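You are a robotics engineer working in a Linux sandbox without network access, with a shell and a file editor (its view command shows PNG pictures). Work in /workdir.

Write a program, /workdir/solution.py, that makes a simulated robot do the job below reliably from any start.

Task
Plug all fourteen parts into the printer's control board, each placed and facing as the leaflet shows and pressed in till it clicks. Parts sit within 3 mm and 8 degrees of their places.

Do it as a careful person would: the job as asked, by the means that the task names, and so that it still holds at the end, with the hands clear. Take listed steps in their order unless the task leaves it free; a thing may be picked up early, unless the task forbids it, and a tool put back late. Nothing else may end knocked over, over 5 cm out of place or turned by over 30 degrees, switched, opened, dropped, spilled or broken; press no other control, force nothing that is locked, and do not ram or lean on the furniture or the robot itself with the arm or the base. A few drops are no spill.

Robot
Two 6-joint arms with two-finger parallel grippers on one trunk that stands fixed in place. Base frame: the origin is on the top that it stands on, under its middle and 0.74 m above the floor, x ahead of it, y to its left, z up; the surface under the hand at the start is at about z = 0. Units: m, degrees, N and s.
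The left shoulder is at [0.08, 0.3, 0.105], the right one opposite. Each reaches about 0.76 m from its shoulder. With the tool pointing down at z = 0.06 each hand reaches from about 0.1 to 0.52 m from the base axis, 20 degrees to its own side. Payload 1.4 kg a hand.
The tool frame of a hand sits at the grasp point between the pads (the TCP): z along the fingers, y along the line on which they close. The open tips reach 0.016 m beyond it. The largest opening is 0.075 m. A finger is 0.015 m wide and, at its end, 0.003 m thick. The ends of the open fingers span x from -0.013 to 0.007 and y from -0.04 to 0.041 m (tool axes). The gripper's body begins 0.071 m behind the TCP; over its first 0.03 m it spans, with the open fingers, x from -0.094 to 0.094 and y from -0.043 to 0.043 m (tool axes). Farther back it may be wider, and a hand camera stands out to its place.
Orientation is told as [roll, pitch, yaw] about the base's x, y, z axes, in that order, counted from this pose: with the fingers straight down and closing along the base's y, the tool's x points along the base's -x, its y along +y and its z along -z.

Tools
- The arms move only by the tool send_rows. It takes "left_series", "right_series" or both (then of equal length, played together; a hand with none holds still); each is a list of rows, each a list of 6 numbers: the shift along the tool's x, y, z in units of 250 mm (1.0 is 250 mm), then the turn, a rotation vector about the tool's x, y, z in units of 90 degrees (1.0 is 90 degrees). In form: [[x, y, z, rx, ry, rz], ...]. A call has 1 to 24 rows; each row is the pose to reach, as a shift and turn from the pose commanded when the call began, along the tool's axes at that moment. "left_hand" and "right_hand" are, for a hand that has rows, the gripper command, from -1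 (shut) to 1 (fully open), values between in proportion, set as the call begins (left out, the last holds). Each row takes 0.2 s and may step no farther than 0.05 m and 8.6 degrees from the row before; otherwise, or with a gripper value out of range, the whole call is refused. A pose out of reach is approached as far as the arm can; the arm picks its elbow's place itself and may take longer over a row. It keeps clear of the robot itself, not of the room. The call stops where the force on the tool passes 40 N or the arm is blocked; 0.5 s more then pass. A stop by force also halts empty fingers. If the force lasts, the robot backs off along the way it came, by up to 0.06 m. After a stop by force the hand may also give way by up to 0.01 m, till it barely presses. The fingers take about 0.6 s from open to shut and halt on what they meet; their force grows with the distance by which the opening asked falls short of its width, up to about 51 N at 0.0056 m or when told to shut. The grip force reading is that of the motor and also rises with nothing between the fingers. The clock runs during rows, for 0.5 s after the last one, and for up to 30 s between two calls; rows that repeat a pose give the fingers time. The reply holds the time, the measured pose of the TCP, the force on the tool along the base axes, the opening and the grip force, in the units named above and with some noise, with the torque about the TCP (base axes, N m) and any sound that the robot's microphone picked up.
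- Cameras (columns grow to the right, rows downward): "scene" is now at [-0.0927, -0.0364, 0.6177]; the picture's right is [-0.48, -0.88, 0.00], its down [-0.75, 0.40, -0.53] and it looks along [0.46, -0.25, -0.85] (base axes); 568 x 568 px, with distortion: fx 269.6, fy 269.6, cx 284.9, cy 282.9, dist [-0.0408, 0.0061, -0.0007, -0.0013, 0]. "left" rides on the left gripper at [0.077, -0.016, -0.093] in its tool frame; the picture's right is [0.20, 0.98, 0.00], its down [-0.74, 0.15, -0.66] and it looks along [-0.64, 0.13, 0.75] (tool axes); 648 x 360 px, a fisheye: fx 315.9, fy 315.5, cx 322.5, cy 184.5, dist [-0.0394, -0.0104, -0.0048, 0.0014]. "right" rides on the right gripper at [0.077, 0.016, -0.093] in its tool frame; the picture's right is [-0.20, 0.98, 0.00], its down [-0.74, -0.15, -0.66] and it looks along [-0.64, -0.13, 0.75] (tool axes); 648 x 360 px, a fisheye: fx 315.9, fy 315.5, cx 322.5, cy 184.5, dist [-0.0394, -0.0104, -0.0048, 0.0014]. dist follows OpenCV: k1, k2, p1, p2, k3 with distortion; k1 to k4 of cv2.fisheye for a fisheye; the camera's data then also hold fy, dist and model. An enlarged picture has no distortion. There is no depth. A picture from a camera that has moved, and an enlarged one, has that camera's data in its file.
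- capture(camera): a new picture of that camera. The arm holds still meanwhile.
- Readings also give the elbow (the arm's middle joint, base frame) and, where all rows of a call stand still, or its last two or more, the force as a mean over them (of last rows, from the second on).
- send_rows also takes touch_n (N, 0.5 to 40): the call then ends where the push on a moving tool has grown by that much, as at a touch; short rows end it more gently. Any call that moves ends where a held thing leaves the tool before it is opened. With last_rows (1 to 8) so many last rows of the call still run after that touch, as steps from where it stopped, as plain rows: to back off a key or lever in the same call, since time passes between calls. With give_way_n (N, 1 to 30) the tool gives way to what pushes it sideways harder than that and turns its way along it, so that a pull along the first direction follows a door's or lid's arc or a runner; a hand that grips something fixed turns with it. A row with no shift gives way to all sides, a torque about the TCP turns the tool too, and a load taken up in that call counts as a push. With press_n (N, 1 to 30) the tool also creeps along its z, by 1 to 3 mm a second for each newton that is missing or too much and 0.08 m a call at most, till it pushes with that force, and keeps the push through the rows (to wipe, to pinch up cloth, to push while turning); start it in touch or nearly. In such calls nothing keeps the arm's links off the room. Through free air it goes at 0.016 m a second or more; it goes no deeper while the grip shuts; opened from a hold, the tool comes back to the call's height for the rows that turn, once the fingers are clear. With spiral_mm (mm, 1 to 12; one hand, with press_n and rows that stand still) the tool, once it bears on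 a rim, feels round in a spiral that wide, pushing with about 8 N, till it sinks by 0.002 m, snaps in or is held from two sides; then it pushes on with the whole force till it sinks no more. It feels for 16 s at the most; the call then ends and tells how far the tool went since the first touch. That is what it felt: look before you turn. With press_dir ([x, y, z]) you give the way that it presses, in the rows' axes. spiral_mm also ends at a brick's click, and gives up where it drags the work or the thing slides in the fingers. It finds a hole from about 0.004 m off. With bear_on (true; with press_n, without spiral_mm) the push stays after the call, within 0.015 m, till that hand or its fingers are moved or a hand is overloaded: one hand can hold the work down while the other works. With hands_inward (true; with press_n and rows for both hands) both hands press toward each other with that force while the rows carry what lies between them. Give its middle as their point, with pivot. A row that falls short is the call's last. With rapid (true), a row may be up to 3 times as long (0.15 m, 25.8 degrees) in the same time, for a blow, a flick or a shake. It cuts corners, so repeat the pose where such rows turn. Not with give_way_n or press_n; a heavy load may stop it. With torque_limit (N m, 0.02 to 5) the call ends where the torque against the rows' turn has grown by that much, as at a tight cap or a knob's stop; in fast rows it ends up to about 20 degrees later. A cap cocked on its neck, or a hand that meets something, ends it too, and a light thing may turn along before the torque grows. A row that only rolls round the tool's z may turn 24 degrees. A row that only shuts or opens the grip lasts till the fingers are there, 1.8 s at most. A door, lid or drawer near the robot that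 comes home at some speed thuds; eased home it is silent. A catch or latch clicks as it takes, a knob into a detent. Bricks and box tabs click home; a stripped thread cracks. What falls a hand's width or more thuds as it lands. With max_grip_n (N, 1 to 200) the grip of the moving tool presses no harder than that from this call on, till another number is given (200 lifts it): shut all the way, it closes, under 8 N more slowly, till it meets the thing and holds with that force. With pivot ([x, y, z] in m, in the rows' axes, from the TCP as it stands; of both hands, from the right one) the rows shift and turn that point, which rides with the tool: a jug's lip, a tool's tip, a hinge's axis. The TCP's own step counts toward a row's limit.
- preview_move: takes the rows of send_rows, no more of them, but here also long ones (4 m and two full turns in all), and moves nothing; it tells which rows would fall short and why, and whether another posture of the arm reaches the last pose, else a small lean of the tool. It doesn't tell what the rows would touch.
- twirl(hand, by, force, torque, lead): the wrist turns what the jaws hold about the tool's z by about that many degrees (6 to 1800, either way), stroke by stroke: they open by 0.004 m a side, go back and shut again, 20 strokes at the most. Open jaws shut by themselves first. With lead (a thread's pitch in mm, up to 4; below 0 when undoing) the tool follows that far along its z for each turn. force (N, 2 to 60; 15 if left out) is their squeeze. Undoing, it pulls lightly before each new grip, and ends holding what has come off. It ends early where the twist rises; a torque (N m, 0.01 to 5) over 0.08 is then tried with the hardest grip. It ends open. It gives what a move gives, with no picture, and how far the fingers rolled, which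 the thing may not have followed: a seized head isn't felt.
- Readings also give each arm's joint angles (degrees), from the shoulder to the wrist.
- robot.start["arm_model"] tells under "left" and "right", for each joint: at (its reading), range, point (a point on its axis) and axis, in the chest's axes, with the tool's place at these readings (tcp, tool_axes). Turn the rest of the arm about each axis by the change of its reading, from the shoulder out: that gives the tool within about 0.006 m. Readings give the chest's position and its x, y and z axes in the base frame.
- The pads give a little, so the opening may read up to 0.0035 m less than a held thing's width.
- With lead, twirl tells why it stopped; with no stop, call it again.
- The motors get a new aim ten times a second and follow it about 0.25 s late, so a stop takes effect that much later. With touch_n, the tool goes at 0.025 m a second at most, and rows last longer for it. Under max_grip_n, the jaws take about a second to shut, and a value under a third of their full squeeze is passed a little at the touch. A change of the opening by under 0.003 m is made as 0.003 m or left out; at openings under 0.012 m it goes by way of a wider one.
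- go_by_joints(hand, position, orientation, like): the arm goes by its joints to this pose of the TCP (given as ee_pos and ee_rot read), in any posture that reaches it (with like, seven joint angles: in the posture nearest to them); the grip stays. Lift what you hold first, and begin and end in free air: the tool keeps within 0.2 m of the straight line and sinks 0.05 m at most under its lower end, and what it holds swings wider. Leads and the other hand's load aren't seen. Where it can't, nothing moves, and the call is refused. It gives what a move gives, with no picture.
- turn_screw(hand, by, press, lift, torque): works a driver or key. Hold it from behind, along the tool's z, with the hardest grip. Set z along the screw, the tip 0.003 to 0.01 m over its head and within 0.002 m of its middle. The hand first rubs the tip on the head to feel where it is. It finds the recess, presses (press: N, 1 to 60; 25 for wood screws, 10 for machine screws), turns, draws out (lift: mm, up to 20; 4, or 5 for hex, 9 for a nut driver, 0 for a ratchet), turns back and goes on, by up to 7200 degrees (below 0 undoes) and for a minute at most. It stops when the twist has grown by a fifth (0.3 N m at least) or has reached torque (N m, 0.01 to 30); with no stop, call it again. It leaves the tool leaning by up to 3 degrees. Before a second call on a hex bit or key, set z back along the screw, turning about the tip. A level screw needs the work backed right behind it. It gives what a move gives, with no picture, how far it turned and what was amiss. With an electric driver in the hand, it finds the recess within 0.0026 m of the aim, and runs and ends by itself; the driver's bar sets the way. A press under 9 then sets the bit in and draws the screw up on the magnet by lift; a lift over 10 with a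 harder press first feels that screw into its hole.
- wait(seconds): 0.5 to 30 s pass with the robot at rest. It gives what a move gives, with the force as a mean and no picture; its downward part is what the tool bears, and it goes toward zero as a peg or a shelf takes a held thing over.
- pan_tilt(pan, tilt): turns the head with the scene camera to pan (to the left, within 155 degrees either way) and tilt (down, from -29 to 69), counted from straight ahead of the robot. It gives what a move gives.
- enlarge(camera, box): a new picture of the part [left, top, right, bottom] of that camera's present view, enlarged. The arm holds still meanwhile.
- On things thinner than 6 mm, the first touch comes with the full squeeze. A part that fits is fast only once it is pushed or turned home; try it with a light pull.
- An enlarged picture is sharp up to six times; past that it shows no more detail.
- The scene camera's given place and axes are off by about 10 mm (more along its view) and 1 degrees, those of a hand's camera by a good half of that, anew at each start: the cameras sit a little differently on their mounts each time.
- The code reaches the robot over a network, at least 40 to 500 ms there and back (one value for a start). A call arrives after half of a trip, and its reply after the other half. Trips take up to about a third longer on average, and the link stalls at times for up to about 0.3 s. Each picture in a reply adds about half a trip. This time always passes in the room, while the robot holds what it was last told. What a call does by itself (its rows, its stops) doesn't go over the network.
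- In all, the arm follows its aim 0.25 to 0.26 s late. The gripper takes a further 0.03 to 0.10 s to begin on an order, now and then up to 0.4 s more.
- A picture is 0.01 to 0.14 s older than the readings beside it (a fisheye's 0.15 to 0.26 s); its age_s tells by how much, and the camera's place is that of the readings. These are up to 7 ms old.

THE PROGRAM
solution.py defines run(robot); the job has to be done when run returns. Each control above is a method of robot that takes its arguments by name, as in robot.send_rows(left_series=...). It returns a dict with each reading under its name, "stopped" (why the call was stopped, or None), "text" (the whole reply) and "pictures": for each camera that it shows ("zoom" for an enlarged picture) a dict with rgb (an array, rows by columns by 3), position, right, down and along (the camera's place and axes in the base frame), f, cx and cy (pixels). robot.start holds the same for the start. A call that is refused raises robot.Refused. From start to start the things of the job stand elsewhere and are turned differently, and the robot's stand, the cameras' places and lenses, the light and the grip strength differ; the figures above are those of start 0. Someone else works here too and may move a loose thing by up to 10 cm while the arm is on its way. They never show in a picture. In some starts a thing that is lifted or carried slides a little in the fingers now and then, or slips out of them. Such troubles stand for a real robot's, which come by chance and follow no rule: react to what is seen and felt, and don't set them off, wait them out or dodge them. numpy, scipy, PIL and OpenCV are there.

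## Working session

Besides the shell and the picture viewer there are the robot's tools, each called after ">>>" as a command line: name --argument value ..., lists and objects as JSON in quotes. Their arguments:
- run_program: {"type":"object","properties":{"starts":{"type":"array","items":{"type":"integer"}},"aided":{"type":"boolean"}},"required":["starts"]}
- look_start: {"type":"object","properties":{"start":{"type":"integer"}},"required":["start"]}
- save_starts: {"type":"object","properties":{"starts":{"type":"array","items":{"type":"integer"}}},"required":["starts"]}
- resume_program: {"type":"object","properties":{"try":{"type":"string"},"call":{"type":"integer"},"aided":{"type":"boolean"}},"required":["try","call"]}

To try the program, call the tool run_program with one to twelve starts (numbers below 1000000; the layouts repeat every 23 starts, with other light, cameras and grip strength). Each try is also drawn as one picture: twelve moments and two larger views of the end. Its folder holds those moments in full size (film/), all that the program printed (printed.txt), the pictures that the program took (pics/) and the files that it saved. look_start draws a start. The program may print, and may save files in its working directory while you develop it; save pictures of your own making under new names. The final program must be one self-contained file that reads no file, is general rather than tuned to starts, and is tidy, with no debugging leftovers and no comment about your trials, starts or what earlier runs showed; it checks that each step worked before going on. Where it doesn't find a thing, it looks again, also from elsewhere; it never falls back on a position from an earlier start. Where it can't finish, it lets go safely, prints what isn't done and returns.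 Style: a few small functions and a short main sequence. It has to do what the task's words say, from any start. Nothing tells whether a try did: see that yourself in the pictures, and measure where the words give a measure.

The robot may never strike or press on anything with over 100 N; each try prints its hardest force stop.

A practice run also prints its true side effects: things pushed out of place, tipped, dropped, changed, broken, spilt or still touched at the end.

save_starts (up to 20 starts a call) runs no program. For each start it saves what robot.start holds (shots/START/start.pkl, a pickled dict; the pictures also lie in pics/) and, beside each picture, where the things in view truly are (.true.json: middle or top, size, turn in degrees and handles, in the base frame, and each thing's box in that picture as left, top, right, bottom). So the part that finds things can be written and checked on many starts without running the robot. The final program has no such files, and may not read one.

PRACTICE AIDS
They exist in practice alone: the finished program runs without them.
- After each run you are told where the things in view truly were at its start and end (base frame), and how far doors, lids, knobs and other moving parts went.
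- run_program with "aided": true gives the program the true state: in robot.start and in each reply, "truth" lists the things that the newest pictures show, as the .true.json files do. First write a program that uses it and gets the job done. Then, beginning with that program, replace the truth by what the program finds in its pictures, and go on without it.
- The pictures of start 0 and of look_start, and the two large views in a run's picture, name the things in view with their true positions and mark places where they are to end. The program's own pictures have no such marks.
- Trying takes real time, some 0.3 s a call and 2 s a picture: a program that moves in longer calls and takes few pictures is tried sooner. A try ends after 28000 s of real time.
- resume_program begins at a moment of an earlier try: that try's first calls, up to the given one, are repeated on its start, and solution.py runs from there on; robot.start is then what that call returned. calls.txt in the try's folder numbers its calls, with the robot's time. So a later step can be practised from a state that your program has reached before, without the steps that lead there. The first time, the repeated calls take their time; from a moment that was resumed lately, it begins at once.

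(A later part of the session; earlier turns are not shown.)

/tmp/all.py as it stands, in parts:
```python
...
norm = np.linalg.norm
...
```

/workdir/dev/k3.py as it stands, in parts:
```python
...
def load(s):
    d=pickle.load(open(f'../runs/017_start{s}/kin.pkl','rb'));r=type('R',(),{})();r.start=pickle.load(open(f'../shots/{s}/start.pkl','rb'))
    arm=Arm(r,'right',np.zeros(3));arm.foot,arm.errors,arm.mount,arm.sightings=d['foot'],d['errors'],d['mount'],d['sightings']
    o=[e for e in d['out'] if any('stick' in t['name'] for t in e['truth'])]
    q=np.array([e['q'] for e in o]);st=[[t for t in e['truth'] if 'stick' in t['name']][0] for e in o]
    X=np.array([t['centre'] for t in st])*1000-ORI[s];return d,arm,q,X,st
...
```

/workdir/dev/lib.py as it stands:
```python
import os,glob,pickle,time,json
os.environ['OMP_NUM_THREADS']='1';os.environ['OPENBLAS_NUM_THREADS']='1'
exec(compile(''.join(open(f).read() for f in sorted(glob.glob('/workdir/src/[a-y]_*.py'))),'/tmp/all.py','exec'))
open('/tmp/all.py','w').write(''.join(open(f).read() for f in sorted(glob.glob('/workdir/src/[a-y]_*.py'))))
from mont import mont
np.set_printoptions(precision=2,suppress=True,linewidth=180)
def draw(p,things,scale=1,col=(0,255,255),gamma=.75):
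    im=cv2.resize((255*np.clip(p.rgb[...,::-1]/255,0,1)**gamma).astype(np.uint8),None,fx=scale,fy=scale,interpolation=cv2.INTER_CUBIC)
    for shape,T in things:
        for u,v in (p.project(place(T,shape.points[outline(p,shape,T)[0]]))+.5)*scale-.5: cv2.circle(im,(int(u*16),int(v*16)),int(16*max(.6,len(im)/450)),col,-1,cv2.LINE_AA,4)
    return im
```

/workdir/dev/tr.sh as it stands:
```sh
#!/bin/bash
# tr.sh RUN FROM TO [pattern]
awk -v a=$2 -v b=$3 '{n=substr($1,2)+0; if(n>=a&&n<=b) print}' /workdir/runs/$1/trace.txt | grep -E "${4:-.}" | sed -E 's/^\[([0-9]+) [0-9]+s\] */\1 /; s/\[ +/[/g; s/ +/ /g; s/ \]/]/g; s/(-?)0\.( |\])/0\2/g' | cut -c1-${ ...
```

>>> run_program --starts '[61,70,71,73,74,76,78,79,80,83,85,86]'

```text
start 61: the program ran to its end; ended at 3072 s after 1554 calls; force stops 0; side effects: none; picture: runs/039_start61/film.png
truly, at the start (base frame, m): stepper driver middle [0.357, -0.059, 0.02], turned -8.0 degrees; stepper driver middle [0.208, -0.061, 0.016], turned 42.0 degrees; stepper driver middle [0.409, -0.23, 0.016], turned -2.0 degrees; stepper driver middle [0.365, -0.289, 0.016], turned -1.0 degrees; stepper driver middle [0.406, -0.502, 0.016], turned 175.0 degrees; red blade fuse middle [0.374, -0.137, 0.011], turned 149.0 degrees; blue blade fuse middle [0.293, -0.013, 0.007], turned 96.0 degrees; yellow blade fuse middle [0.295, -0.203, 0.011], turned -41.0 degrees; terminal block middle [0.14, -0.159, 0.01], turned -115.0 degrees; terminal block middle [0.113, -0.232, 0.007], turned -128.0 degrees; heater relay middle [0.423, -0.427, 0.016], turned -56.0 degrees; wireless card middle [0.268, -0.52, 0.027], turned -90.0 degrees; firmware stick middle [0.213, -0.52, 0.031], turned -90.0 degrees; board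 fan middle [0.268, -0.605, 0.02], turned -90.0 degrees; drop off tray middle [0.458, 0.27, 0.03], turned -90.0 degrees; electronics board middle [0.298, -0.35, 0.01], turned -90.0 degrees
truly, at the end (base frame, m): stepper driver middle [0.301, -0.364, 0.035], turned -90.0 degrees; stepper driver middle [0.301, -0.394, 0.035], turned -91.0 degrees; stepper driver middle [0.301, -0.304, 0.035], turned -90.0 degrees; stepper driver middle [0.301, -0.274, 0.035], turned -90.0 degrees; stepper driver middle [0.301, -0.334, 0.035], turned -90.0 degrees; red blade fuse middle [0.256, -0.272, 0.033], turned 90.0 degrees; blue blade fuse middle [0.256, -0.308, 0.033], turned 89.0 degrees; yellow blade fuse middle [0.256, -0.344, 0.033], turned 90.0 degrees; terminal block middle [0.212, -0.278, 0.033], turned -90.0 degrees; terminal block middle [0.212, -0.324, 0.033], turned -90.0 degrees; heater relay middle [0.301, -0.431, 0.038], turned 91.0 degrees; wireless card middle [0.212, -0.372, 0.04], turned -90.0 degrees; firmware stick middle [0.212, -0.422, 0.044], turned -90.0 degrees; board fan middle [0.256, -0.406, 0.038], turned -90.0 degrees; drop off tray middle [0.458, 0.27, 0.03], turned -90.0 degrees; control board case middle [0.259, -0.35, 0.023], turned -90.0 degrees
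14 of 14 parts clicked home.
step3+ step3+ step3+ step2+ step3+ heat3+ red3+ blue3-+ yell3+ boar1+ term5S+(1110:fingers didn't get;1150:fingers didn't get) term4S+(1402:part doesn't go in) wire1+ firm1+ | sim 3072 real 3517 s

start 70: the program ran to its end; ended at 2460 s after 2196 calls; force stops 0; side effects: none; picture: runs/039_start70/film.png
truly, at the start (base frame, m): stepper driver middle [0.288, -0.04, 0.016], turned 102.0 degrees; stepper driver middle [0.3, -0.095, 0.018], turned -168.0 degrees; stepper driver middle [0.237, -0.153, 0.016], turned 165.0 degrees; stepper driver middle [0.241, -0.482, 0.016], turned 24.0 degrees; stepper driver middle [0.271, -0.156, 0.02], turned 99.0 degrees; red blade fuse middle [0.43, -0.168, 0.011], turned -112.0 degrees; blue blade fuse middle [0.374, -0.085, 0.011], turned -145.0 degrees; yellow blade fuse middle [0.404, -0.324, 0.011], turned 43.0 degrees; terminal block middle [0.112, -0.248, 0.007], turned 86.0 degrees; terminal block middle [0.211, -0.074, 0.015], turned -122.0 degrees; heater relay middle [0.279, -0.559, 0.016], turned -125.0 degrees; wireless card middle [0.268, -0.52, 0.027], turned -90.0 degrees; firmware stick middle [0.213, -0.52, 0.031], turned -90.0 degrees; board fan middle [0.268, -0.605, 0.02], turned -90.0 degrees; drop off tray middle [0.458, 0.27, 0.03], turned -90.0 degrees; electronics board middle [0.298, -0.35, 0.01], turned -90.0 degrees
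truly, at the end (base frame, m): stepper driver middle [0.3, -0.394, 0.035], turned -90.0 degrees; stepper driver middle [0.3, -0.364, 0.035], turned -90.0 degrees; stepper driver middle [0.3, -0.304, 0.035], turned -90.0 degrees; stepper driver middle [0.3, -0.334, 0.035], turned -90.0 degrees; stepper driver middle [0.3, -0.274, 0.035], turned -90.0 degrees; red blade fuse middle [0.255, -0.272, 0.033], turned 89.0 degrees; blue blade fuse middle [0.255, -0.308, 0.033], turned 90.0 degrees; yellow blade fuse middle [0.255, -0.344, 0.033], turned 90.0 degrees; terminal block middle [0.112, -0.248, 0.007], turned 86.0 degrees; terminal block middle [0.211, -0.278, 0.033], turned -91.0 degrees; heater relay middle [0.3, -0.431, 0.038], turned -90.0 degrees; wireless card middle [0.268, -0.52, 0.027], turned -90.0 degrees; firmware stick middle [0.215, -0.52, 0.031], turned -90.0 degrees; board fan middle [0.255, -0.406, 0.038], turned -90.0 degrees; drop off tray middle [0.458, 0.27, 0.03], turned -90.0 degrees; control board case middle [0.258, -0.35, 0.023], turned -90.0 degrees
11 of 14 parts clicked home.
Not plugged in: terminal block, wireless card, firmware stick
step2+ step2+ step2+ step2+ step2+ heat4+(434:fingers didn't get;452:fingers can't get ) red3+ blue2+ yell3+ boar1+ term3+(1032:fingers can't get ) term0 FAILED(1286:fingers can't get ;1437:fingers can't get ;1588:fingers can't get ;1739:fingers can't get ) wire0 FAILED firm0 FAILED term0 FAILED wire0 FAILED firm0 FAILED | sim 2425 real 2923 s

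start 71: the program ran to its end; ended at 2354 s after 1211 calls; force stops 0; side effects: none; picture: runs/039_start71/film.png
truly, at the start (base frame, m): stepper driver middle [0.297, -0.03, 0.016], turned -104.0 degrees; stepper driver middle [0.434, -0.046, 0.016], turned 82.0 degrees; stepper driver middle [0.387, -0.139, 0.022], turned 9.0 degrees; stepper driver middle [0.465, -0.137, 0.016], turned 100.0 degrees; stepper driver middle [0.349, -0.159, 0.016], turned -69.0 degrees; red blade fuse middle [0.472, -0.096, 0.011], turned -66.0 degrees; blue blade fuse middle [0.267, 0.047, 0.003], turned 24.0 degrees; yellow blade fuse middle [0.303, -0.148, 0.011], turned 96.0 degrees; terminal block middle [0.15, -0.161, 0.007], turned -141.0 degrees; terminal block middle [0.199, -0.118, 0.012], turned -19.0 degrees; heater relay middle [0.455, -0.201, 0.016], turned -54.0 degrees; wireless card middle [0.318, -0.47, 0.027], turned -90.0 degrees; firmware stick middle [0.263, -0.47, 0.031], turned -90.0 degrees; board fan middle [0.318, -0.555, 0.02], turned -90.0 degrees; electronics board middle [0.348, -0.3, 0.01], turned -90.0 degrees; control board case middle [0.308, -0.3, 0.023], turned -90.0 degrees
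truly, at the end (base frame, m): stepper driver middle [0.35, -0.344, 0.035], turned -89.0 degrees; stepper driver middle [0.35, -0.314, 0.035], turned -89.0 degrees; stepper driver middle [0.35, -0.254, 0.035], turned -90.0 degrees; stepper driver middle [0.35, -0.284, 0.035], turned -89.0 degrees; stepper driver middle [0.35, -0.224, 0.035], turned -89.0 degrees; red blade fuse middle [0.305, -0.222, 0.033], turned 91.0 degrees; blue blade fuse middle [0.305, -0.258, 0.033], turned 91.0 degrees; yellow blade fuse middle [0.305, -0.294, 0.033], turned 91.0 degrees; terminal block middle [0.261, -0.274, 0.033], turned -90.0 degrees; terminal block middle [0.261, -0.228, 0.033], turned -90.0 degrees; heater relay middle [0.35, -0.381, 0.038], turned 91.0 degrees; wireless card middle [0.261, -0.322, 0.04], turned -89.0 degrees; firmware stick middle [0.261, -0.372, 0.045], turned -90.0 degrees; board fan middle [0.305, -0.356, 0.038], turned -89.0 degrees; drop off tray middle [0.508, 0.32, 0.03], turned -90.0 degrees; control board case middle [0.308, -0.3, 0.023], turned -90.0 degrees
14 of 14 parts clicked home.
step3+ step3+ step2+ step3+ step2+ heat2+ red3+ blue3+ yell3+ boar1+ term3+ term3+ wire1+ firm1+ | sim 2354 real 2638 s

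start 73: the program ran to its end; ended at 2585 s after 1285 calls; force stops 0; side effects: none; picture: runs/039_start73/film.png
truly, at the start (base frame, m): stepper driver middle [0.451, -0.032, 0.016], turned -66.0 degrees; stepper driver middle [0.345, -0.053, 0.016], turned 177.0 degrees; stepper driver middle [0.446, -0.327, 0.016], turned -148.0 degrees; stepper driver middle [0.469, -0.184, 0.016], turned 142.0 degrees; stepper driver middle [0.312, -0.115, 0.021], turned 161.0 degrees; red blade fuse middle [0.352, -0.11, 0.011], turned -180.0 degrees; blue blade fuse middle [0.22, -0.01, 0.011], turned 168.0 degrees; yellow blade fuse middle [0.422, -0.26, 0.011], turned 80.0 degrees; terminal block middle [0.191, -0.091, 0.007], turned -114.0 degrees; terminal block middle [0.191, -0.038, 0.007], turned 80.0 degrees; heater relay middle [0.428, -0.127, 0.016], turned -150.0 degrees; wireless card middle [0.318, -0.47, 0.027], turned -90.0 degrees; firmware stick middle [0.263, -0.47, 0.031], turned -90.0 degrees; board fan middle [0.318, -0.555, 0.02], turned -90.0 degrees; electronics board middle [0.348, -0.3, 0.01], turned -90.0 degrees; control board case middle [0.308, -0.3, 0.023], turned -90.0 degrees
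truly, at the end (base frame, m): stepper driver middle [0.35, -0.344, 0.035], turned -90.0 degrees; stepper driver middle [0.35, -0.314, 0.035], turned -90.0 degrees; stepper driver middle [0.35, -0.284, 0.035], turned -90.0 degrees; stepper driver middle [0.35, -0.254, 0.035], turned -90.0 degrees; stepper driver middle [0.35, -0.224, 0.035], turned -89.0 degrees; red blade fuse middle [0.305, -0.222, 0.033], turned 90.0 degrees; blue blade fuse middle [0.305, -0.258, 0.033], turned 90.0 degrees; yellow blade fuse middle [0.305, -0.294, 0.033], turned 89.0 degrees; terminal block middle [0.261, -0.228, 0.033], turned -90.0 degrees; terminal block middle [0.261, -0.274, 0.033], turned -90.0 degrees; heater relay middle [0.35, -0.381, 0.038], turned 90.0 degrees; wireless card middle [0.261, -0.322, 0.04], turned -90.0 degrees; firmware stick middle [0.261, -0.372, 0.044], turned -90.0 degrees; board fan middle [0.305, -0.356, 0.038], turned -90.0 degrees; drop off tray middle [0.508, 0.32, 0.03], turned -90.0 degrees; control board case middle [0.308, -0.3, 0.023], turned -90.0 degrees
14 of 14 parts clicked home.
step2+ step3+(131:part isn't there;149:part isn't there) step3+ step3+ step3+ heat3+ red3+ blue3+ yell3+ boar1+ term3+ term3+ wire1+ firm1+ | sim 2584 real 2896 s

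start 74: the program ran to its end; ended at 3359 s after 1397 calls; force stops 0; side effects: none; picture: runs/039_start74/film.png
truly, at the start (base frame, m): stepper driver middle [0.376, -0.042, 0.016], turned 9.0 degrees; stepper driver middle [0.411, -0.06, 0.016], turned -129.0 degrees; stepper driver middle [0.393, -0.171, 0.016], turned -77.0 degrees; stepper driver middle [0.292, -0.214, 0.016], turned -134.0 degrees; stepper driver middle [0.38, -0.265, 0.016], turned -30.0 degrees; red blade fuse middle [0.362, -0.361, 0.011], turned 147.0 degrees; blue blade fuse middle [0.4, -0.117, 0.011], turned 61.0 degrees; yellow blade fuse middle [0.368, -0.398, 0.011], turned -41.0 degrees; terminal block middle [0.213, -0.159, 0.015], turned 130.0 degrees; terminal block middle [0.143, -0.07, 0.007], turned -173.0 degrees; heater relay middle [0.338, -0.488, 0.016], turned 162.0 degrees; wireless card middle [0.268, -0.52, 0.027], turned -90.0 degrees; firmware stick middle [0.213, -0.52, 0.031], turned -90.0 degrees; board fan middle [0.268, -0.605, 0.02], turned -90.0 degrees; drop off tray middle [0.458, 0.27, 0.03], turned -90.0 degrees; electronics board middle [0.298, -0.35, 0.01], turned -90.0 degrees
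truly, at the end (base frame, m): stepper driver middle [0.3, -0.394, 0.035], turned -90.0 degrees; stepper driver middle [0.3, -0.364, 0.035], turned -90.0 degrees; stepper driver middle [0.3, -0.334, 0.035], turned -90.0 degrees; stepper driver middle [0.3, -0.274, 0.035], turned -90.0 degrees; stepper driver middle [0.3, -0.304, 0.035], turned -89.0 degrees; red blade fuse middle [0.255, -0.272, 0.033], turned 91.0 degrees; blue blade fuse middle [0.255, -0.308, 0.033], turned 91.0 degrees; yellow blade fuse middle [0.255, -0.344, 0.033], turned 92.0 degrees; terminal block middle [0.211, -0.278, 0.033], turned -90.0 degrees; terminal block middle [0.211, -0.324, 0.033], turned -90.0 degrees; heater relay middle [0.3, -0.431, 0.038], turned 90.0 degrees; wireless card middle [0.211, -0.372, 0.04], turned -90.0 degrees; firmware stick middle [0.211, -0.422, 0.044], turned -90.0 degrees; board fan middle [0.255, -0.406, 0.038], turned -90.0 degrees; drop off tray middle [0.458, 0.27, 0.03], turned -90.0 degrees; control board case middle [0.258, -0.35, 0.023], turned -90.0 degrees
14 of 14 parts clicked home.
step3+ step3+ step3+ step2+ step3+ heat3+ red3+ blue3+ yell3+ boar1+ term3+ term4+(1257:part doesn't go in) wire1+ firm1+ | sim 3359 real 3604 s

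start 76: the program ran to its end; ended at 2467 s after 1211 calls; force stops 0; side effects: none; picture: runs/039_start76/film.png
truly, at the start (base frame, m): stepper driver middle [0.396, -0.037, 0.016], turned 96.0 degrees; stepper driver middle [0.255, -0.088, 0.017], turned -177.0 degrees; stepper driver middle [0.417, -0.287, 0.016], turned -76.0 degrees; stepper driver middle [0.384, -0.148, 0.016], turned 31.0 degrees; stepper driver middle [0.238, -0.213, 0.016], turned 155.0 degrees; red blade fuse middle [0.43, -0.143, 0.011], turned 14.0 degrees; blue blade fuse middle [0.287, -0.003, 0.003], turned 31.0 degrees; yellow blade fuse middle [0.294, -0.155, 0.011], turned 76.0 degrees; terminal block middle [0.134, -0.074, 0.007], turned 32.0 degrees; terminal block middle [0.179, -0.11, 0.015], turned 102.0 degrees; heater relay middle [0.365, -0.419, 0.016], turned 20.0 degrees; wireless card middle [0.268, -0.52, 0.027], turned -90.0 degrees; firmware stick middle [0.213, -0.52, 0.031], turned -90.0 degrees; board fan middle [0.268, -0.605, 0.02], turned -90.0 degrees; drop off tray middle [0.458, 0.27, 0.03], turned -90.0 degrees; electronics board middle [0.298, -0.35, 0.01], turned -90.0 degrees
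truly, at the end (base frame, m): stepper driver middle [0.3, -0.394, 0.035], turned -90.0 degrees; stepper driver middle [0.3, -0.364, 0.035], turned -90.0 degrees; stepper driver middle [0.301, -0.304, 0.035], turned -90.0 degrees; stepper driver middle [0.3, -0.334, 0.035], turned -90.0 degrees; stepper driver middle [0.301, -0.274, 0.035], turned -90.0 degrees; red blade fuse middle [0.256, -0.272, 0.033], turned 91.0 degrees; blue blade fuse middle [0.256, -0.308, 0.033], turned 91.0 degrees; yellow blade fuse middle [0.255, -0.344, 0.033], turned 91.0 degrees; terminal block middle [0.212, -0.324, 0.033], turned -90.0 degrees; terminal block middle [0.212, -0.278, 0.033], turned -90.0 degrees; heater relay middle [0.3, -0.431, 0.038], turned -90.0 degrees; wireless card middle [0.211, -0.372, 0.04], turned -90.0 degrees; firmware stick middle [0.211, -0.422, 0.044], turned -90.0 degrees; board fan middle [0.255, -0.406, 0.038], turned -90.0 degrees; drop off tray middle [0.458, 0.27, 0.03], turned -90.0 degrees; control board case middle [0.258, -0.35, 0.023], turned -90.0 degrees
14 of 14 parts clicked home.
step3+ step3+ step3+ step2+ step3+ heat2+ red3+ blue3+ yell3+ boar1+ term3+ term2+ wire1+ firm1+ | sim 2467 real 2791 s

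start 78: the program ran to its end; ended at 2358 s after 1179 calls; force stops 0; side effects: none; picture: runs/039_start78/film.png
truly, at the start (base frame, m): stepper driver middle [0.176, -0.055, 0.016], turned -53.0 degrees; stepper driver middle [0.222, -0.039, 0.016], turned 23.0 degrees; stepper driver middle [0.233, -0.169, 0.016], turned 2.0 degrees; stepper driver middle [0.379, -0.288, 0.016], turned 142.0 degrees; stepper driver middle [0.382, -0.209, 0.016], turned 146.0 degrees; red blade fuse middle [0.37, -0.352, 0.011], turned 74.0 degrees; blue blade fuse middle [0.261, -0.053, 0.012], turned -47.0 degrees; yellow blade fuse middle [0.428, -0.294, 0.011], turned -57.0 degrees; terminal block middle [0.139, -0.145, 0.01], turned 77.0 degrees; terminal block middle [0.186, -0.187, 0.015], turned 88.0 degrees; heater relay middle [0.381, -0.447, 0.016], turned -161.0 degrees; wireless card middle [0.268, -0.52, 0.027], turned -90.0 degrees; firmware stick middle [0.213, -0.52, 0.031], turned -90.0 degrees; board fan middle [0.268, -0.605, 0.02], turned -90.0 degrees; drop off tray middle [0.458, 0.27, 0.03], turned -90.0 degrees; electronics board middle [0.298, -0.35, 0.01], turned -90.0 degrees
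truly, at the end (base frame, m): stepper driver middle [0.3, -0.364, 0.035], turned -90.0 degrees; stepper driver middle [0.3, -0.394, 0.035], turned -90.0 degrees; stepper driver middle [0.3, -0.334, 0.035], turned -90.0 degrees; stepper driver middle [0.3, -0.274, 0.035], turned -90.0 degrees; stepper driver middle [0.3, -0.304, 0.035], turned -90.0 degrees; red blade fuse middle [0.255, -0.272, 0.033], turned 91.0 degrees; blue blade fuse middle [0.255, -0.308, 0.033], turned 90.0 degrees; yellow blade fuse middle [0.255, -0.344, 0.033], turned 90.0 degrees; terminal block middle [0.211, -0.324, 0.033], turned -90.0 degrees; terminal block middle [0.211, -0.278, 0.033], turned -90.0 degrees; heater relay middle [0.3, -0.431, 0.038], turned -89.0 degrees; wireless card middle [0.211, -0.372, 0.04], turned -90.0 degrees; firmware stick middle [0.211, -0.422, 0.044], turned -90.0 degrees; board fan middle [0.255, -0.406, 0.038], turned -90.0 degrees; drop off tray middle [0.458, 0.27, 0.03], turned -90.0 degrees; control board case middle [0.258, -0.35, 0.023], turned -90.0 degrees
14 of 14 parts clicked home.
step3+ step2+ step3+ step2+ step3+ heat3+ red3+ blue3+ yell3+ boar1+ term3+ term1+ wire1+ firm1+ | sim 2358 real 2764 s

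start 79: the program ran to its end; ended at 2492 s after 1272 calls; force stops 0; side effects: none; picture: runs/039_start79/film.png
truly, at the start (base frame, m): stepper driver middle [0.452, 0.083, 0.016], turned -107.0 degrees; stepper driver middle [0.338, 0.146, 0.008], turned 100.0 degrees; stepper driver middle [0.438, 0.023, 0.016], turned 143.0 degrees; stepper driver middle [0.427, -0.159, 0.016], turned -153.0 degrees; stepper driver middle [0.448, -0.223, 0.016], turned -88.0 degrees; red blade fuse middle [0.346, -0.011, 0.011], turned 168.0 degrees; blue blade fuse middle [0.352, 0.106, 0.011], turned -12.0 degrees; yellow blade fuse middle [0.444, -0.069, 0.011], turned 82.0 degrees; terminal block middle [0.195, -0.137, 0.007], turned -2.0 degrees; terminal block middle [0.266, -0.062, 0.015], turned -7.0 degrees; heater relay middle [0.467, -0.37, 0.016], turned 138.0 degrees; wireless card middle [0.318, -0.37, 0.027], turned -90.0 degrees; firmware stick middle [0.263, -0.37, 0.031], turned -90.0 degrees; board fan middle [0.318, -0.455, 0.02], turned -90.0 degrees; electronics board middle [0.348, -0.2, 0.01], turned -90.0 degrees; control board case middle [0.308, -0.2, 0.023], turned -90.0 degrees
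truly, at the end (base frame, m): stepper driver middle [0.35, -0.214, 0.035], turned -89.0 degrees; stepper driver middle [0.35, -0.244, 0.035], turned -90.0 degrees; stepper driver middle [0.35, -0.184, 0.035], turned -90.0 degrees; stepper driver middle [0.351, -0.124, 0.035], turned -90.0 degrees; stepper driver middle [0.35, -0.154, 0.035], turned -90.0 degrees; red blade fuse middle [0.306, -0.122, 0.033], turned 91.0 degrees; blue blade fuse middle [0.305, -0.158, 0.033], turned 91.0 degrees; yellow blade fuse middle [0.305, -0.194, 0.033], turned 91.0 degrees; terminal block middle [0.261, -0.174, 0.033], turned -90.0 degrees; terminal block middle [0.262, -0.128, 0.033], turned -90.0 degrees; heater relay middle [0.35, -0.281, 0.038], turned -89.0 degrees; wireless card middle [0.261, -0.222, 0.04], turned -90.0 degrees; firmware stick middle [0.261, -0.272, 0.044], turned -90.0 degrees; board fan middle [0.305, -0.256, 0.038], turned -90.0 degrees; drop off tray middle [0.508, 0.42, 0.03], turned -90.0 degrees
14 of 14 parts clicked home.
step3+ step3+ step2+ step3+ step3+ heat3+ red4+(653:fingers didn't get) blue3+ yell3+ boar1+ term3+ term2+ wire1+ firm1+ | sim 2492 real 2720 s

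start 80: the program ran to its end; ended at 2621 s after 1310 calls; force stops 0; side effects: none; picture: runs/039_start80/film.png
truly, at the start (base frame, m): stepper driver middle [0.355, -0.031, 0.019], turned -180.0 degrees; stepper driver middle [0.439, 0.016, 0.016], turned 56.0 degrees; stepper driver middle [0.355, -0.133, 0.019], turned 180.0 degrees; stepper driver middle [0.409, -0.146, 0.019], turned 0.0 degrees; stepper driver middle [0.477, -0.338, 0.016], turned -105.0 degrees; red blade fuse middle [0.423, -0.11, 0.011], turned 145.0 degrees; blue blade fuse middle [0.462, -0.063, 0.011], turned -19.0 degrees; yellow blade fuse middle [0.425, -0.416, 0.011], turned 179.0 degrees; terminal block middle [0.182, -0.19, 0.007], turned 131.0 degrees; terminal block middle [0.195, -0.065, 0.007], turned 3.0 degrees; heater relay middle [0.383, -0.521, 0.016], turned 162.0 degrees; wireless card middle [0.318, -0.47, 0.027], turned -90.0 degrees; firmware stick middle [0.263, -0.47, 0.031], turned -90.0 degrees; board fan middle [0.318, -0.555, 0.02], turned -90.0 degrees; drop off tray middle [0.508, 0.32, 0.03], turned -90.0 degrees; control board case middle [0.308, -0.3, 0.023], turned -90.0 degrees
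truly, at the end (base frame, m): stepper driver middle [0.35, -0.284, 0.035], turned -90.0 degrees; stepper driver middle [0.35, -0.314, 0.035], turned -90.0 degrees; stepper driver middle [0.35, -0.344, 0.035], turned -90.0 degrees; stepper driver middle [0.35, -0.224, 0.035], turned -90.0 degrees; stepper driver middle [0.35, -0.254, 0.035], turned -90.0 degrees; red blade fuse middle [0.305, -0.222, 0.033], turned 90.0 degrees; blue blade fuse middle [0.305, -0.258, 0.033], turned 90.0 degrees; yellow blade fuse middle [0.305, -0.294, 0.033], turned 90.0 degrees; terminal block middle [0.261, -0.228, 0.033], turned -90.0 degrees; terminal block middle [0.261, -0.274, 0.033], turned -91.0 degrees; heater relay middle [0.35, -0.381, 0.038], turned -90.0 degrees; wireless card middle [0.261, -0.322, 0.04], turned -89.0 degrees; firmware stick middle [0.261, -0.372, 0.044], turned -90.0 degrees; board fan middle [0.305, -0.356, 0.038], turned -90.0 degrees; drop off tray middle [0.508, 0.32, 0.03], turned -90.0 degrees; control board case middle [0.308, -0.3, 0.023], turned -90.0 degrees
14 of 14 parts clicked home.
step3+ step3+ step3+ step3+ step3+ heat3+ red3+ blue3+ yell3+ boar1+ term3+ term3+ wire1+ firm1+ | sim 2621 real 2894 s

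start 83: the program ran to its end; ended at 2814 s after 1274 calls; force stops 0; side effects: none; picture: runs/039_start83/film.png
truly, at the start (base frame, m): stepper driver middle [0.367, -0.05, 0.016], turned 162.0 degrees; stepper driver middle [0.25, -0.106, 0.016], turned 22.0 degrees; stepper driver middle [0.394, -0.435, 0.016], turned -138.0 degrees; stepper driver middle [0.379, -0.237, 0.016], turned 101.0 degrees; stepper driver middle [0.384, -0.194, 0.016], turned -121.0 degrees; red blade fuse middle [0.234, -0.152, 0.011], turned 77.0 degrees; blue blade fuse middle [0.395, -0.057, 0.011], turned 114.0 degrees; yellow blade fuse middle [0.371, -0.129, 0.011], turned 144.0 degrees; terminal block middle [0.149, -0.197, 0.012], turned -28.0 degrees; terminal block middle [0.171, -0.066, 0.015], turned 129.0 degrees; heater relay middle [0.412, -0.39, 0.016], turned -161.0 degrees; wireless card middle [0.268, -0.52, 0.027], turned -90.0 degrees; firmware stick middle [0.213, -0.52, 0.031], turned -90.0 degrees; board fan middle [0.268, -0.605, 0.02], turned -90.0 degrees; drop off tray middle [0.458, 0.27, 0.03], turned -90.0 degrees; electronics board middle [0.298, -0.35, 0.01], turned -90.0 degrees
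truly, at the end (base frame, m): stepper driver middle [0.3, -0.394, 0.035], turned -90.0 degrees; stepper driver middle [0.3, -0.364, 0.035], turned -90.0 degrees; stepper driver middle [0.3, -0.334, 0.035], turned -90.0 degrees; stepper driver middle [0.3, -0.274, 0.035], turned -90.0 degrees; stepper driver middle [0.3, -0.304, 0.035], turned -90.0 degrees; red blade fuse middle [0.255, -0.272, 0.033], turned 90.0 degrees; blue blade fuse middle [0.255, -0.308, 0.033], turned 90.0 degrees; yellow blade fuse middle [0.255, -0.344, 0.033], turned 89.0 degrees; terminal block middle [0.211, -0.278, 0.033], turned -90.0 degrees; terminal block middle [0.211, -0.324, 0.033], turned -91.0 degrees; heater relay middle [0.3, -0.431, 0.038], turned 90.0 degrees; wireless card middle [0.211, -0.372, 0.04], turned -90.0 degrees; firmware stick middle [0.211, -0.422, 0.044], turned -91.0 degrees; board fan middle [0.255, -0.406, 0.038], turned -90.0 degrees; drop off tray middle [0.458, 0.27, 0.03], turned -90.0 degrees; control board case middle [0.258, -0.35, 0.023], turned -90.0 degrees
14 of 14 parts clicked home.
step3+ step3+ step2+ step3+ step2+ heat3+ red3+ blue3+ yell3+ boar1-T+ term3+ term3+ wire1+ firm1+ | sim 2814 real 3072 s

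start 85: the program ran to its end; ended at 2600 s after 1286 calls; force stops 0; side effects: none; picture: runs/039_start85/film.png
truly, at the start (base frame, m): stepper driver middle [0.466, 0.142, 0.012], turned 0.0 degrees; stepper driver middle [0.356, 0.15, 0.01], turned 61.0 degrees; stepper driver middle [0.459, 0.013, 0.016], turned -175.0 degrees; stepper driver middle [0.417, -0.153, 0.016], turned -55.0 degrees; stepper driver middle [0.442, -0.241, 0.016], turned -133.0 degrees; red blade fuse middle [0.451, -0.086, 0.011], turned -27.0 degrees; blue blade fuse middle [0.402, 0.133, 0.009], turned -151.0 degrees; yellow blade fuse middle [0.46, -0.047, 0.011], turned 151.0 degrees; terminal block middle [0.193, -0.026, 0.007], turned -24.0 degrees; terminal block middle [0.139, -0.175, 0.007], turned 72.0 degrees; heater relay middle [0.461, -0.162, 0.016], turned 151.0 degrees; wireless card middle [0.318, -0.37, 0.027], turned -90.0 degrees; firmware stick middle [0.263, -0.37, 0.031], turned -90.0 degrees; board fan middle [0.318, -0.455, 0.02], turned -90.0 degrees; electronics board middle [0.348, -0.2, 0.01], turned -90.0 degrees; control board case middle [0.308, -0.2, 0.023], turned -90.0 degrees
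truly, at the end (base frame, m): stepper driver middle [0.35, -0.214, 0.035], turned -90.0 degrees; stepper driver middle [0.35, -0.184, 0.035], turned -90.0 degrees; stepper driver middle [0.35, -0.154, 0.035], turned -90.0 degrees; stepper driver middle [0.35, -0.244, 0.035], turned -90.0 degrees; stepper driver middle [0.35, -0.124, 0.035], turned -90.0 degrees; red blade fuse middle [0.305, -0.122, 0.033], turned 90.0 degrees; blue blade fuse middle [0.305, -0.158, 0.033], turned 90.0 degrees; yellow blade fuse middle [0.305, -0.194, 0.033], turned 90.0 degrees; terminal block middle [0.261, -0.128, 0.033], turned -90.0 degrees; terminal block middle [0.261, -0.174, 0.033], turned -90.0 degrees; heater relay middle [0.35, -0.281, 0.038], turned 90.0 degrees; wireless card middle [0.261, -0.222, 0.04], turned -90.0 degrees; firmware stick middle [0.261, -0.272, 0.044], turned -91.0 degrees; board fan middle [0.305, -0.256, 0.038], turned -90.0 degrees; drop off tray middle [0.508, 0.42, 0.03], turned -90.0 degrees
14 of 14 parts clicked home.
step2+ step3+ step2+(232:part isn't there;250:part isn't there) step2+ step3+(401:part isn't there) heat3+ red3+ blue4+ yell3+ boar1+ term2+ term4+(1099:fingers didn't get) wire1+ firm1+ | sim 2600 real 2840 s

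start 86: the program ran to its end; ended at 2614 s after 1263 calls; force stops 0; side effects: none; picture: runs/039_start86/film.png
truly, at the start (base frame, m): stepper driver middle [0.44, 0.001, 0.016], turned -71.0 degrees; stepper driver middle [0.359, -0.07, 0.02], turned 173.0 degrees; stepper driver middle [0.477, -0.084, 0.016], turned -123.0 degrees; stepper driver middle [0.438, -0.411, 0.016], turned 18.0 degrees; stepper driver middle [0.481, -0.183, 0.016], turned 52.0 degrees; red blade fuse middle [0.442, -0.282, 0.011], turned 89.0 degrees; blue blade fuse middle [0.312, 0.018, 0.011], turned 46.0 degrees; yellow blade fuse middle [0.417, -0.075, 0.011], turned 84.0 degrees; terminal block middle [0.281, -0.113, 0.015], turned -17.0 degrees; terminal block middle [0.214, -0.127, 0.015], turned -55.0 degrees; heater relay middle [0.422, -0.202, 0.016], turned 178.0 degrees; wireless card middle [0.318, -0.47, 0.027], turned -90.0 degrees; firmware stick middle [0.263, -0.47, 0.031], turned -90.0 degrees; board fan middle [0.318, -0.555, 0.02], turned -90.0 degrees; electronics board middle [0.348, -0.3, 0.01], turned -90.0 degrees; control board case middle [0.308, -0.3, 0.023], turned -90.0 degrees
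truly, at the end (base frame, m): stepper driver middle [0.35, -0.344, 0.035], turned -90.0 degrees; stepper driver middle [0.35, -0.284, 0.035], turned -90.0 degrees; stepper driver middle [0.35, -0.314, 0.035], turned -90.0 degrees; stepper driver middle [0.35, -0.254, 0.035], turned -90.0 degrees; stepper driver middle [0.35, -0.224, 0.035], turned -89.0 degrees; red blade fuse middle [0.305, -0.222, 0.033], turned 91.0 degrees; blue blade fuse middle [0.305, -0.258, 0.033], turned 91.0 degrees; yellow blade fuse middle [0.305, -0.294, 0.033], turned 91.0 degrees; terminal block middle [0.261, -0.274, 0.033], turned -90.0 degrees; terminal block middle [0.261, -0.228, 0.033], turned -90.0 degrees; heater relay middle [0.35, -0.381, 0.038], turned 90.0 degrees; wireless card middle [0.261, -0.322, 0.04], turned -89.0 degrees; firmware stick middle [0.261, -0.372, 0.044], turned -90.0 degrees; board fan middle [0.305, -0.356, 0.038], turned -90.0 degrees; drop off tray middle [0.508, 0.32, 0.03], turned -90.0 degrees; control board case middle [0.308, -0.3, 0.023], turned -90.0 degrees
14 of 14 parts clicked home.
step3+ step3+ step3+ step2+ step3+ heat3+ red3+ blue3+ yell3+ boar1+ term3+ term3+ wire1+ firm1+ | sim 2614 real 2844 s
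```

```bash
cd /workdir; W=190 dev/tr.sh 039_start70 1000 1450 'plan|HITCH|=====|gather|shove|look' | head -50
```

```text
1032 HITCH the fingers can't get at the part
1036 gather 6s term[-49,275] term[-148,105] wire[5,-163]
1051 look terminal block odds 1067 per 2.1 at [-46.3 276.9 15.1] moved [2. 2.5 -6.6] up [-0.0, 1.0, 0.0] turned 165 rested [0.3 -0.2 0.7] lead 138 in 3
1057 plan 4s right LAY x lean 5 5 pad [0 -1.1 9.2] width 22.0 open 36.0 to [-40.4 271.9 15.1] q [70 5. 33. 51. -4. -78.]
1079 look terminal block odds 1248 per 2.6 at [-47. 278.7 15.1] moved [-2. -1.3 0] up [-0.0, 1.0, -0.0] turned 3 rested [0 0.1 -0.2] lead 92 in 2
1082 plan 2s right UP x lean 40 45 pad [0 1.9 7.] width 22.0 open 36.0 to [-25.4 220.1 8.5] q [78. 38. 4. 78. -23. -33.]
1105 look terminal block odds 946 per 2.0 at [-26.2 218.7 17.3] moved [-1.7 -1.2 -0.5] up [0.0, -0.0, 1.0] turned 5 rested [0.5 -0.1 -1.] lead 370 in 2
1108 plan 1s right PLUG x lean 5 5 pad [0 0.6 17.3] width 22.0 open 36.0 to [-46. 71.8 23.5] q [60 -10 45. 52. -4. -105.]
1136 ===== terminal block 12
1143 gather 5s term[-148,105] wire[5,-163]
1286 HITCH the fingers can't get at the part
1290 gather 6s term[-148,105] wire[5,-163]
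1294 gather 5s term[-147,105] wire[5,-163]
1437 HITCH the fingers can't get at the part
1441 gather 5s term[-148,105] wire[5,-163]
1445 gather 6s term[-148,105] wire[5,-163]
```

View /workdir/runs/039_start70/film.png

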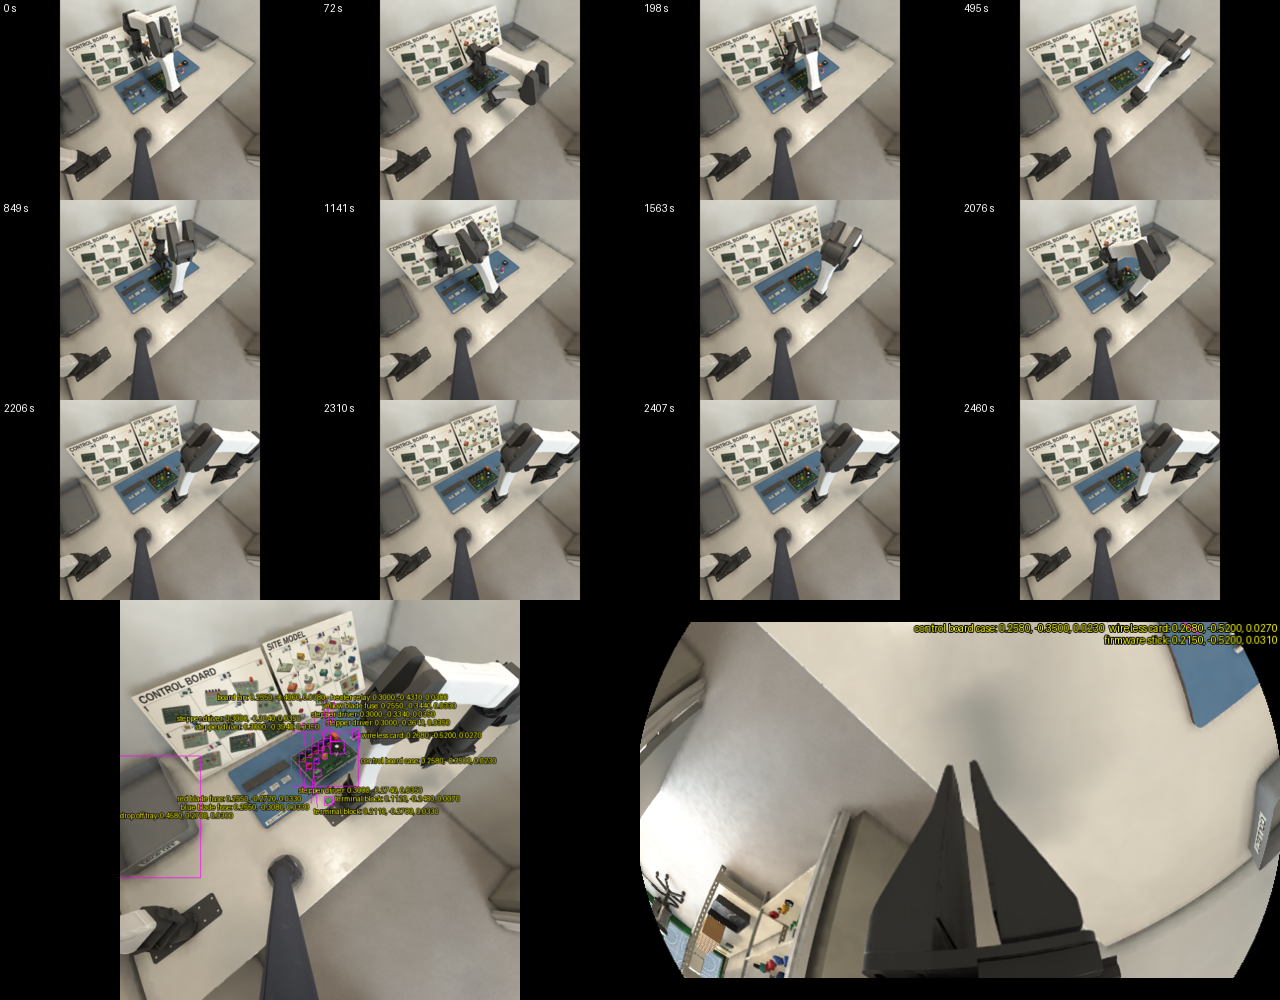

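```bash
cd /workdir; W=220 dev/tr.sh 039_start70 1143 1175 | head -20; ls runs/039_start70/*.state | tail -8; W=200 dev/tr.sh 039_start61 1000 1500 'shove|HITCH|gather|plan' | head -40; cat dev/tr.sh; ls dev
```

```text
1143 case [0.9 -0.3 -0.1] head [0.1 0 -0.1 0 0 0] matches [0.53, 0.5, 0.5]
1143 gather 5s term[-148,105] wire[5,-163]
1144 fingers 38 -> 37.9 miss [-0.6 0.2 -0.3] shift [0 0.2 0.1] F [0.3, 0.8, -0.6]
1145 fingers 8 -> 7.7 miss [-0.6 0.2 -0.3] shift [0 -0.2 0] F [-1.9, -0.7, 0.9]
1146 not free [-115. 0 8. 80 0 0] [63. 25. 23. 75. 24. -47.] : row 20, 21, 22 (row 20: arm meet robot's body; short by 0.018 m and 0.0 degrees; another posture of arm reaches last pose)
runs/039_start70/s339.state
runs/039_start70/s406.state
runs/039_start70/s531.state
runs/039_start70/s64.state
runs/039_start70/s641.state
runs/039_start70/s712.state
runs/039_start70/s819.state
runs/039_start70/s857.state
1030 gather 4s term[-146,120] term[-120,192] wire[5,-164]
1049 shove terminal block [-145.6 119.7 14.4] by [0 50 0] q [29. 4. 49. 73. 17. -66.]
1057 shoved, miss [2.8 3.4 -1.7]
1102 plan 12s right LAY z lean 25 10 pad [1.4 9.3 9.] width 18.0 open 40.5 to [-20.3 251.9 15.1] q [81. 0 43. 65. -16. 37.]
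1110 HITCH the fingers didn't get the part
1117 gather 3s term[-139,157] term[-120,192] wire[5,-163]
1142 plan 3s right LAY z lean 4 10 pad [3.5 2.4 9.3] width 18.6 open 27.6 to [-20.4 251.9 19.] q [47. -14. 51. 55. 1. 71.]
1150 HITCH the fingers didn't get the part
1157 gather 8s term[-118,193] term[-138,156] wire[5,-164]
1177 plan 5s right LAY x lean 30 45 pad [0 3.2 -3.] width 22.0 open 36.0 to [-37. -295.4 19.2] q [26. 3. 46. 61. 22. 47.]
1204 plan 1s right UP x lean 40 45 pad [0 -0.8 9.9] width 22.0 open 36.0 to [-65.2 -219.9 8.5] q [-87. 46. -12. 74. 33. 59.]
1231 plan 1s right PLUG x lean 5 5 pad [0 -2.4 17.5] width 22.0 open 36.0 to [-45.4 72. 23.5] q [-59. 21. 10 61. -5. -26.]
1280 shove terminal block [-139. 153.9 7.1] by [23.3 86.9 0] q [31. -16. 56. 69. 0 92.]
1288 shoved, miss [-0.1 1.1 2.4]
1302 plan 2s right LAY x lean 5 5 pad [0 -1.1 9.2] width 22.0 open 36.0 to [-40.4 271.9 15.1] q [88. -13. 51. 49. -5. -88.]
1327 plan 1s right UP x lean 40 45 pad [0 0.7 9.9] width 22.0 open 36.0 to [-45.4 279.9 8.5] q [78. 38. 4. 78. -26. -33.]
1353 plan 1s right PLUG y lean 0 0 pad [-3. -0.1 16.3] width 14.2 open 28.2 to [-46.7 26.3 23.5] q [63. 10 23. 55. 0 -41.]
1402 HITCH the part doesn't go in
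1418 gather 3s term[-43,276] wire[5,-163]
1430 plan 1s right PLUG y lean 0 0 pad [-3. -0.1 16.3] width 14.2 open 28.2 to [-45.5 26.2 23.5] q [62. 10 24. 54. 0 -41.]
1484 plan 2s right PLUG y lean 0 0 pad [-3. 0 17.] width 6.0 open 20.0 to [-45.6 -22.6 23.5] q [-51. 15. 17. 56. -2. 40]
#!/bin/bash
# tr.sh RUN FROM TO [pattern]
awk -v a=$2 -v b=$3 '{n=substr($1,2)+0; if(n>=a&&n<=b) print}' /workdir/runs/$1/trace.txt | grep -E "${4:-.}" | sed -E 's/^\[([0-9]+) [0-9]+s\] */\1 /; s/\[ +/[/g; s/ +/ /g; s/ \]/]/g; s/(-?)0\.( |\])/0\2/g' | cut -c1-${W:-150}
a4.py
a5.py
a6.py
base.py
board.pkl
build.sh
c008.pkl
c008b.pkl
col1.py
col2.py
col3.py
cols.pkl
e1.py
e2.py
e3.py
e4.py
e5.py
fing0.py
fing1.py
finger.pkl
fitboard.py
fitparts.py
fitworld.py
geo.py
hooks.py
hooks0.py
k1.py
k2.py
k3.py
k4.py
k5.py
kerr.py
kin.py
kin2.py
kmodel.py
lib.py
m1.py
m10.py
m11.py
m12.py
m13.py
m14.py
m2.py
m20.py
m21.py
m3.py
m4.py
m5.py
m6.py
m7.py
m8.py
m9.py
mock.py
mont.py
p1.py
p10.py
p11.py
p12.py
p2.py
p3.py
p4.py
p5.py
p6.py
p7.py
p8.py
p9.py
parts.pkl
parts0.py
pl.py
pr.py
res.sh
runlog.py
s1.py
sfm.pkl
sfm.py
sfm2.pkl
sfm2.py
show.py
st1.py
st2.py
st3.py
st4.py
st5.py
sub.py
t1.pkl
t1.py
t2.py
t3.py
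tr.sh
v1.py
v2.py
v3.py
v5.py
v6.py
vis.py
w1.py
w2.py
w3.py
w4.py
w5.py
w6.py
w7.py
w8.py
world.pkl
world0.py
world1.pkl
world2.pkl
x1.py
x10.py
x11.py
x12.py
x2.py
x3.py
x4.py
x5.py
x6.py
x7.py
x8.py
x9.py
```

```bash
cd /workdir; python3 - <<'E'
import re,glob,json
import numpy as np
# distance of loose parts to the right foot over all runs' truth files
for f in sorted(glob.glob('shots/*/pics/*scene.true.json')):
    d=json.load(open(f))
    items=d if isinstance(d,list) else d.get('things',d)
    print(f); print(json.dumps(items)[:300]); break
E
```

```text
shots/0/pics/000_scene.true.json
[{"name": "stepper driver", "centre": [0.365, -0.029, 0.016], "size": [0.015, 0.02, 0.024], "yaw": 32.0, "tilt": 90, "foot_top_z": [0.008, 0.023], "box": [201, 270, 213, 279]}, {"name": "stepper driver", "centre": [0.27, -0.057, 0.019], "size": [0.015, 0.02, 0.024], "yaw": 84.0, "tilt": 90, "foot_to
```

```bash
cd /workdir; python3 - <<'E'
import re,glob,json
import numpy as np
rows=[]
for f in sorted(glob.glob('shots/*/pics/*scene.true.json')):
    n=int(f.split('/')[1]); d=json.load(open(f))
    for t in d:
        c=np.array(t['centre'][:2])*1000; r=np.linalg.norm(c-[60,-300])
        if r<135 and 'case' not in t['name']: rows.append((round(r),n,n%23,t['name'],c.tolist(),t['yaw'],t.get('tilt')))
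print(len(glob.glob('shots/*')))
for r in sorted(rows): print(r)
E
cat dev/p12.py | head -60; cat dev/mock.py | head -60
```

```text
from p11 import *
import lib
j6=np.array(['joint 6' in w for w in why]);print(np.percentile(np.degrees(Q[j6]),[0,25,50,75,100],axis=0).round())
keep=~j6;Ts,ys,Q,W=Ts[keep],ys[keep],Q[keep],W[keep]
def test(tag,solids):
    lib.STAND=Shape(solids,30);c=Room(o,[]).clearance(W,30,1)>-3.01
    print(tag,'false free',(c&ys).sum(),'false blocked',(~c&~ys).sum(),'of',(~ys).sum());return c
for h,grow,mast in product((0.4,22,35),(0,15),(30,50)):
    c=test((h,grow,mast),[disc("black",0,0,0,20,55),disc("black",0,0,0,700,mast),block("black",60,-300,-1,h,76+2*grow,204+2*grow),disc("black",65,-300,0,150,45)])
c=test('',[disc("black",0,0,0,20,55),disc("black",0,0,0,700,30),block("black",60,-300,-1,22,76,204),disc("black",65,-300,0,150,45)])
k=np.nonzero(c&ys)[0]
for i in k[::max(1,len(k)//30)]: print((place(Ts[i],TIP)-(60,-300,0)).round(),np.degrees(Q[i]).round())
"""Kinematic stand-in: python3 mock.py START [file]; pictures are the start's, with the camera's place updated."""
import os,sys,pickle,copy
os.environ['OMP_NUM_THREADS']='1';os.environ['OPENBLAS_NUM_THREADS']='1'
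import numpy as np
from scipy.spatial.transform import Rotation as Rot
DOWN=np.diag([-1.,1,-1])
def P(R,p): T=np.eye(4);T[:3,:3]=R;T[:3,3]=p;return T
class Mock:
    class Refused(Exception): pass
    def __init__(s,n):
        s.start=pickle.load(open(f'/workdir/shots/{n}/start.pkl','rb'));s.t=0;s.calls=0;s.pics=0
        s.T={h:P(Rot.from_euler('xyz',s.start[h+'_ee_rot'],degrees=True).as_matrix()@DOWN,s.start[h+'_ee_pos']) for h in('left','right')};s.op=dict(left=.075,right=.075)
        s.X={h:np.linalg.inv(s.T[h])@P(np.array([p['right'],p['down'],p['along']]).T,p['position']) for h,p in s.start['pictures'].items() if h in s.T}
    def reply(s):
        r=dict(s.start,time=s.t,pictures={},text='mock',stopped=None);s.calls+=1
        for h,T in s.T.items(): r[h+'_ee_pos']=list(T[:3,3]);r[h+'_ee_rot']=list(Rot.from_matrix(T[:3,:3]@DOWN).as_euler('xyz',degrees=True));r[h+'_opening']=s.op[h]
        return r
    def send_rows(s,**k):
        for h in s.T:
            if h+'_series' in k:
                rows=k[h+'_series'];assert 1<=len(rows)<=24,len(rows);last=np.eye(4)
                for r in rows:
                    M=P(Rot.from_rotvec(np.array(r[3:])*np.pi/2).as_matrix(),np.array(r[:3])/4);D=np.linalg.inv(last)@M;last=M
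                    if np.linalg.norm(D[:3,3])>.05 or Rot.from_matrix(D[:3,:3]).magnitude()>.15: raise s.Refused('step')
                s.T[h]=s.T[h]@last;s.t+=.2*len(rows)+.7
                if h+'_hand' in k: s.op[h]=(k[h+'_hand']+1)*.0375
        return s.reply()
    def wait(s,seconds): s.t+=seconds;return s.reply()
    def pan_tilt(s,pan,tilt): return s.reply()
    def preview_move(s,**k): return s.reply()
    def pic(s,c):
        p=dict(s.start['pictures'][c]);s.pics+=1
        if c in s.T: C=s.T[c]@s.X[c];p.update(position=list(C[:3,3]),right=list(C[:3,0]),down=list(C[:3,1]),along=list(C[:3,2]))
        return p
    def capture(s,camera): return dict(pictures={camera:s.pic(camera)})
    def enlarge(s,camera,box): assert box[2]>box[0] and box[3]>box[1];return dict(pictures={'zoom':s.pic(camera)})
if __name__=='__main__':
    import runpy;f=os.path.abspath(sys.argv[2] if len(sys.argv)>2 else '/workdir/solution.py');os.makedirs('/tmp/mock',exist_ok=True);os.chdir('/tmp/mock')
    g=runpy.run_path(f);G=g['run'].__globals__;slide0,fit0=G['slide'],G['fit']
    G['slide']=lambda p,s,T,st:T if p.fisheye else slide0(p,s,T,st)
    def fit(p,s,T,*a):
        if s in G['KINDS']: return fit0(p,s,T,*a)
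        r=(T,np.diag([1e3]*3+[1e7]*3),.5)
        if 'DEV' in G: G['DEV']['fits']=G['DEV'].get('fits',[])+[(s,*r)]
        return r
    G['fit']=fit
    m=Mock(int(sys.argv[1]));g['run'](m);print('mock time',m.t,'calls',m.calls,'pics',m.pics)Traceback (most recent call last):
  File "<stdin>", line 7, in <module>
TypeError: string indices must be integers, not 'str'
```

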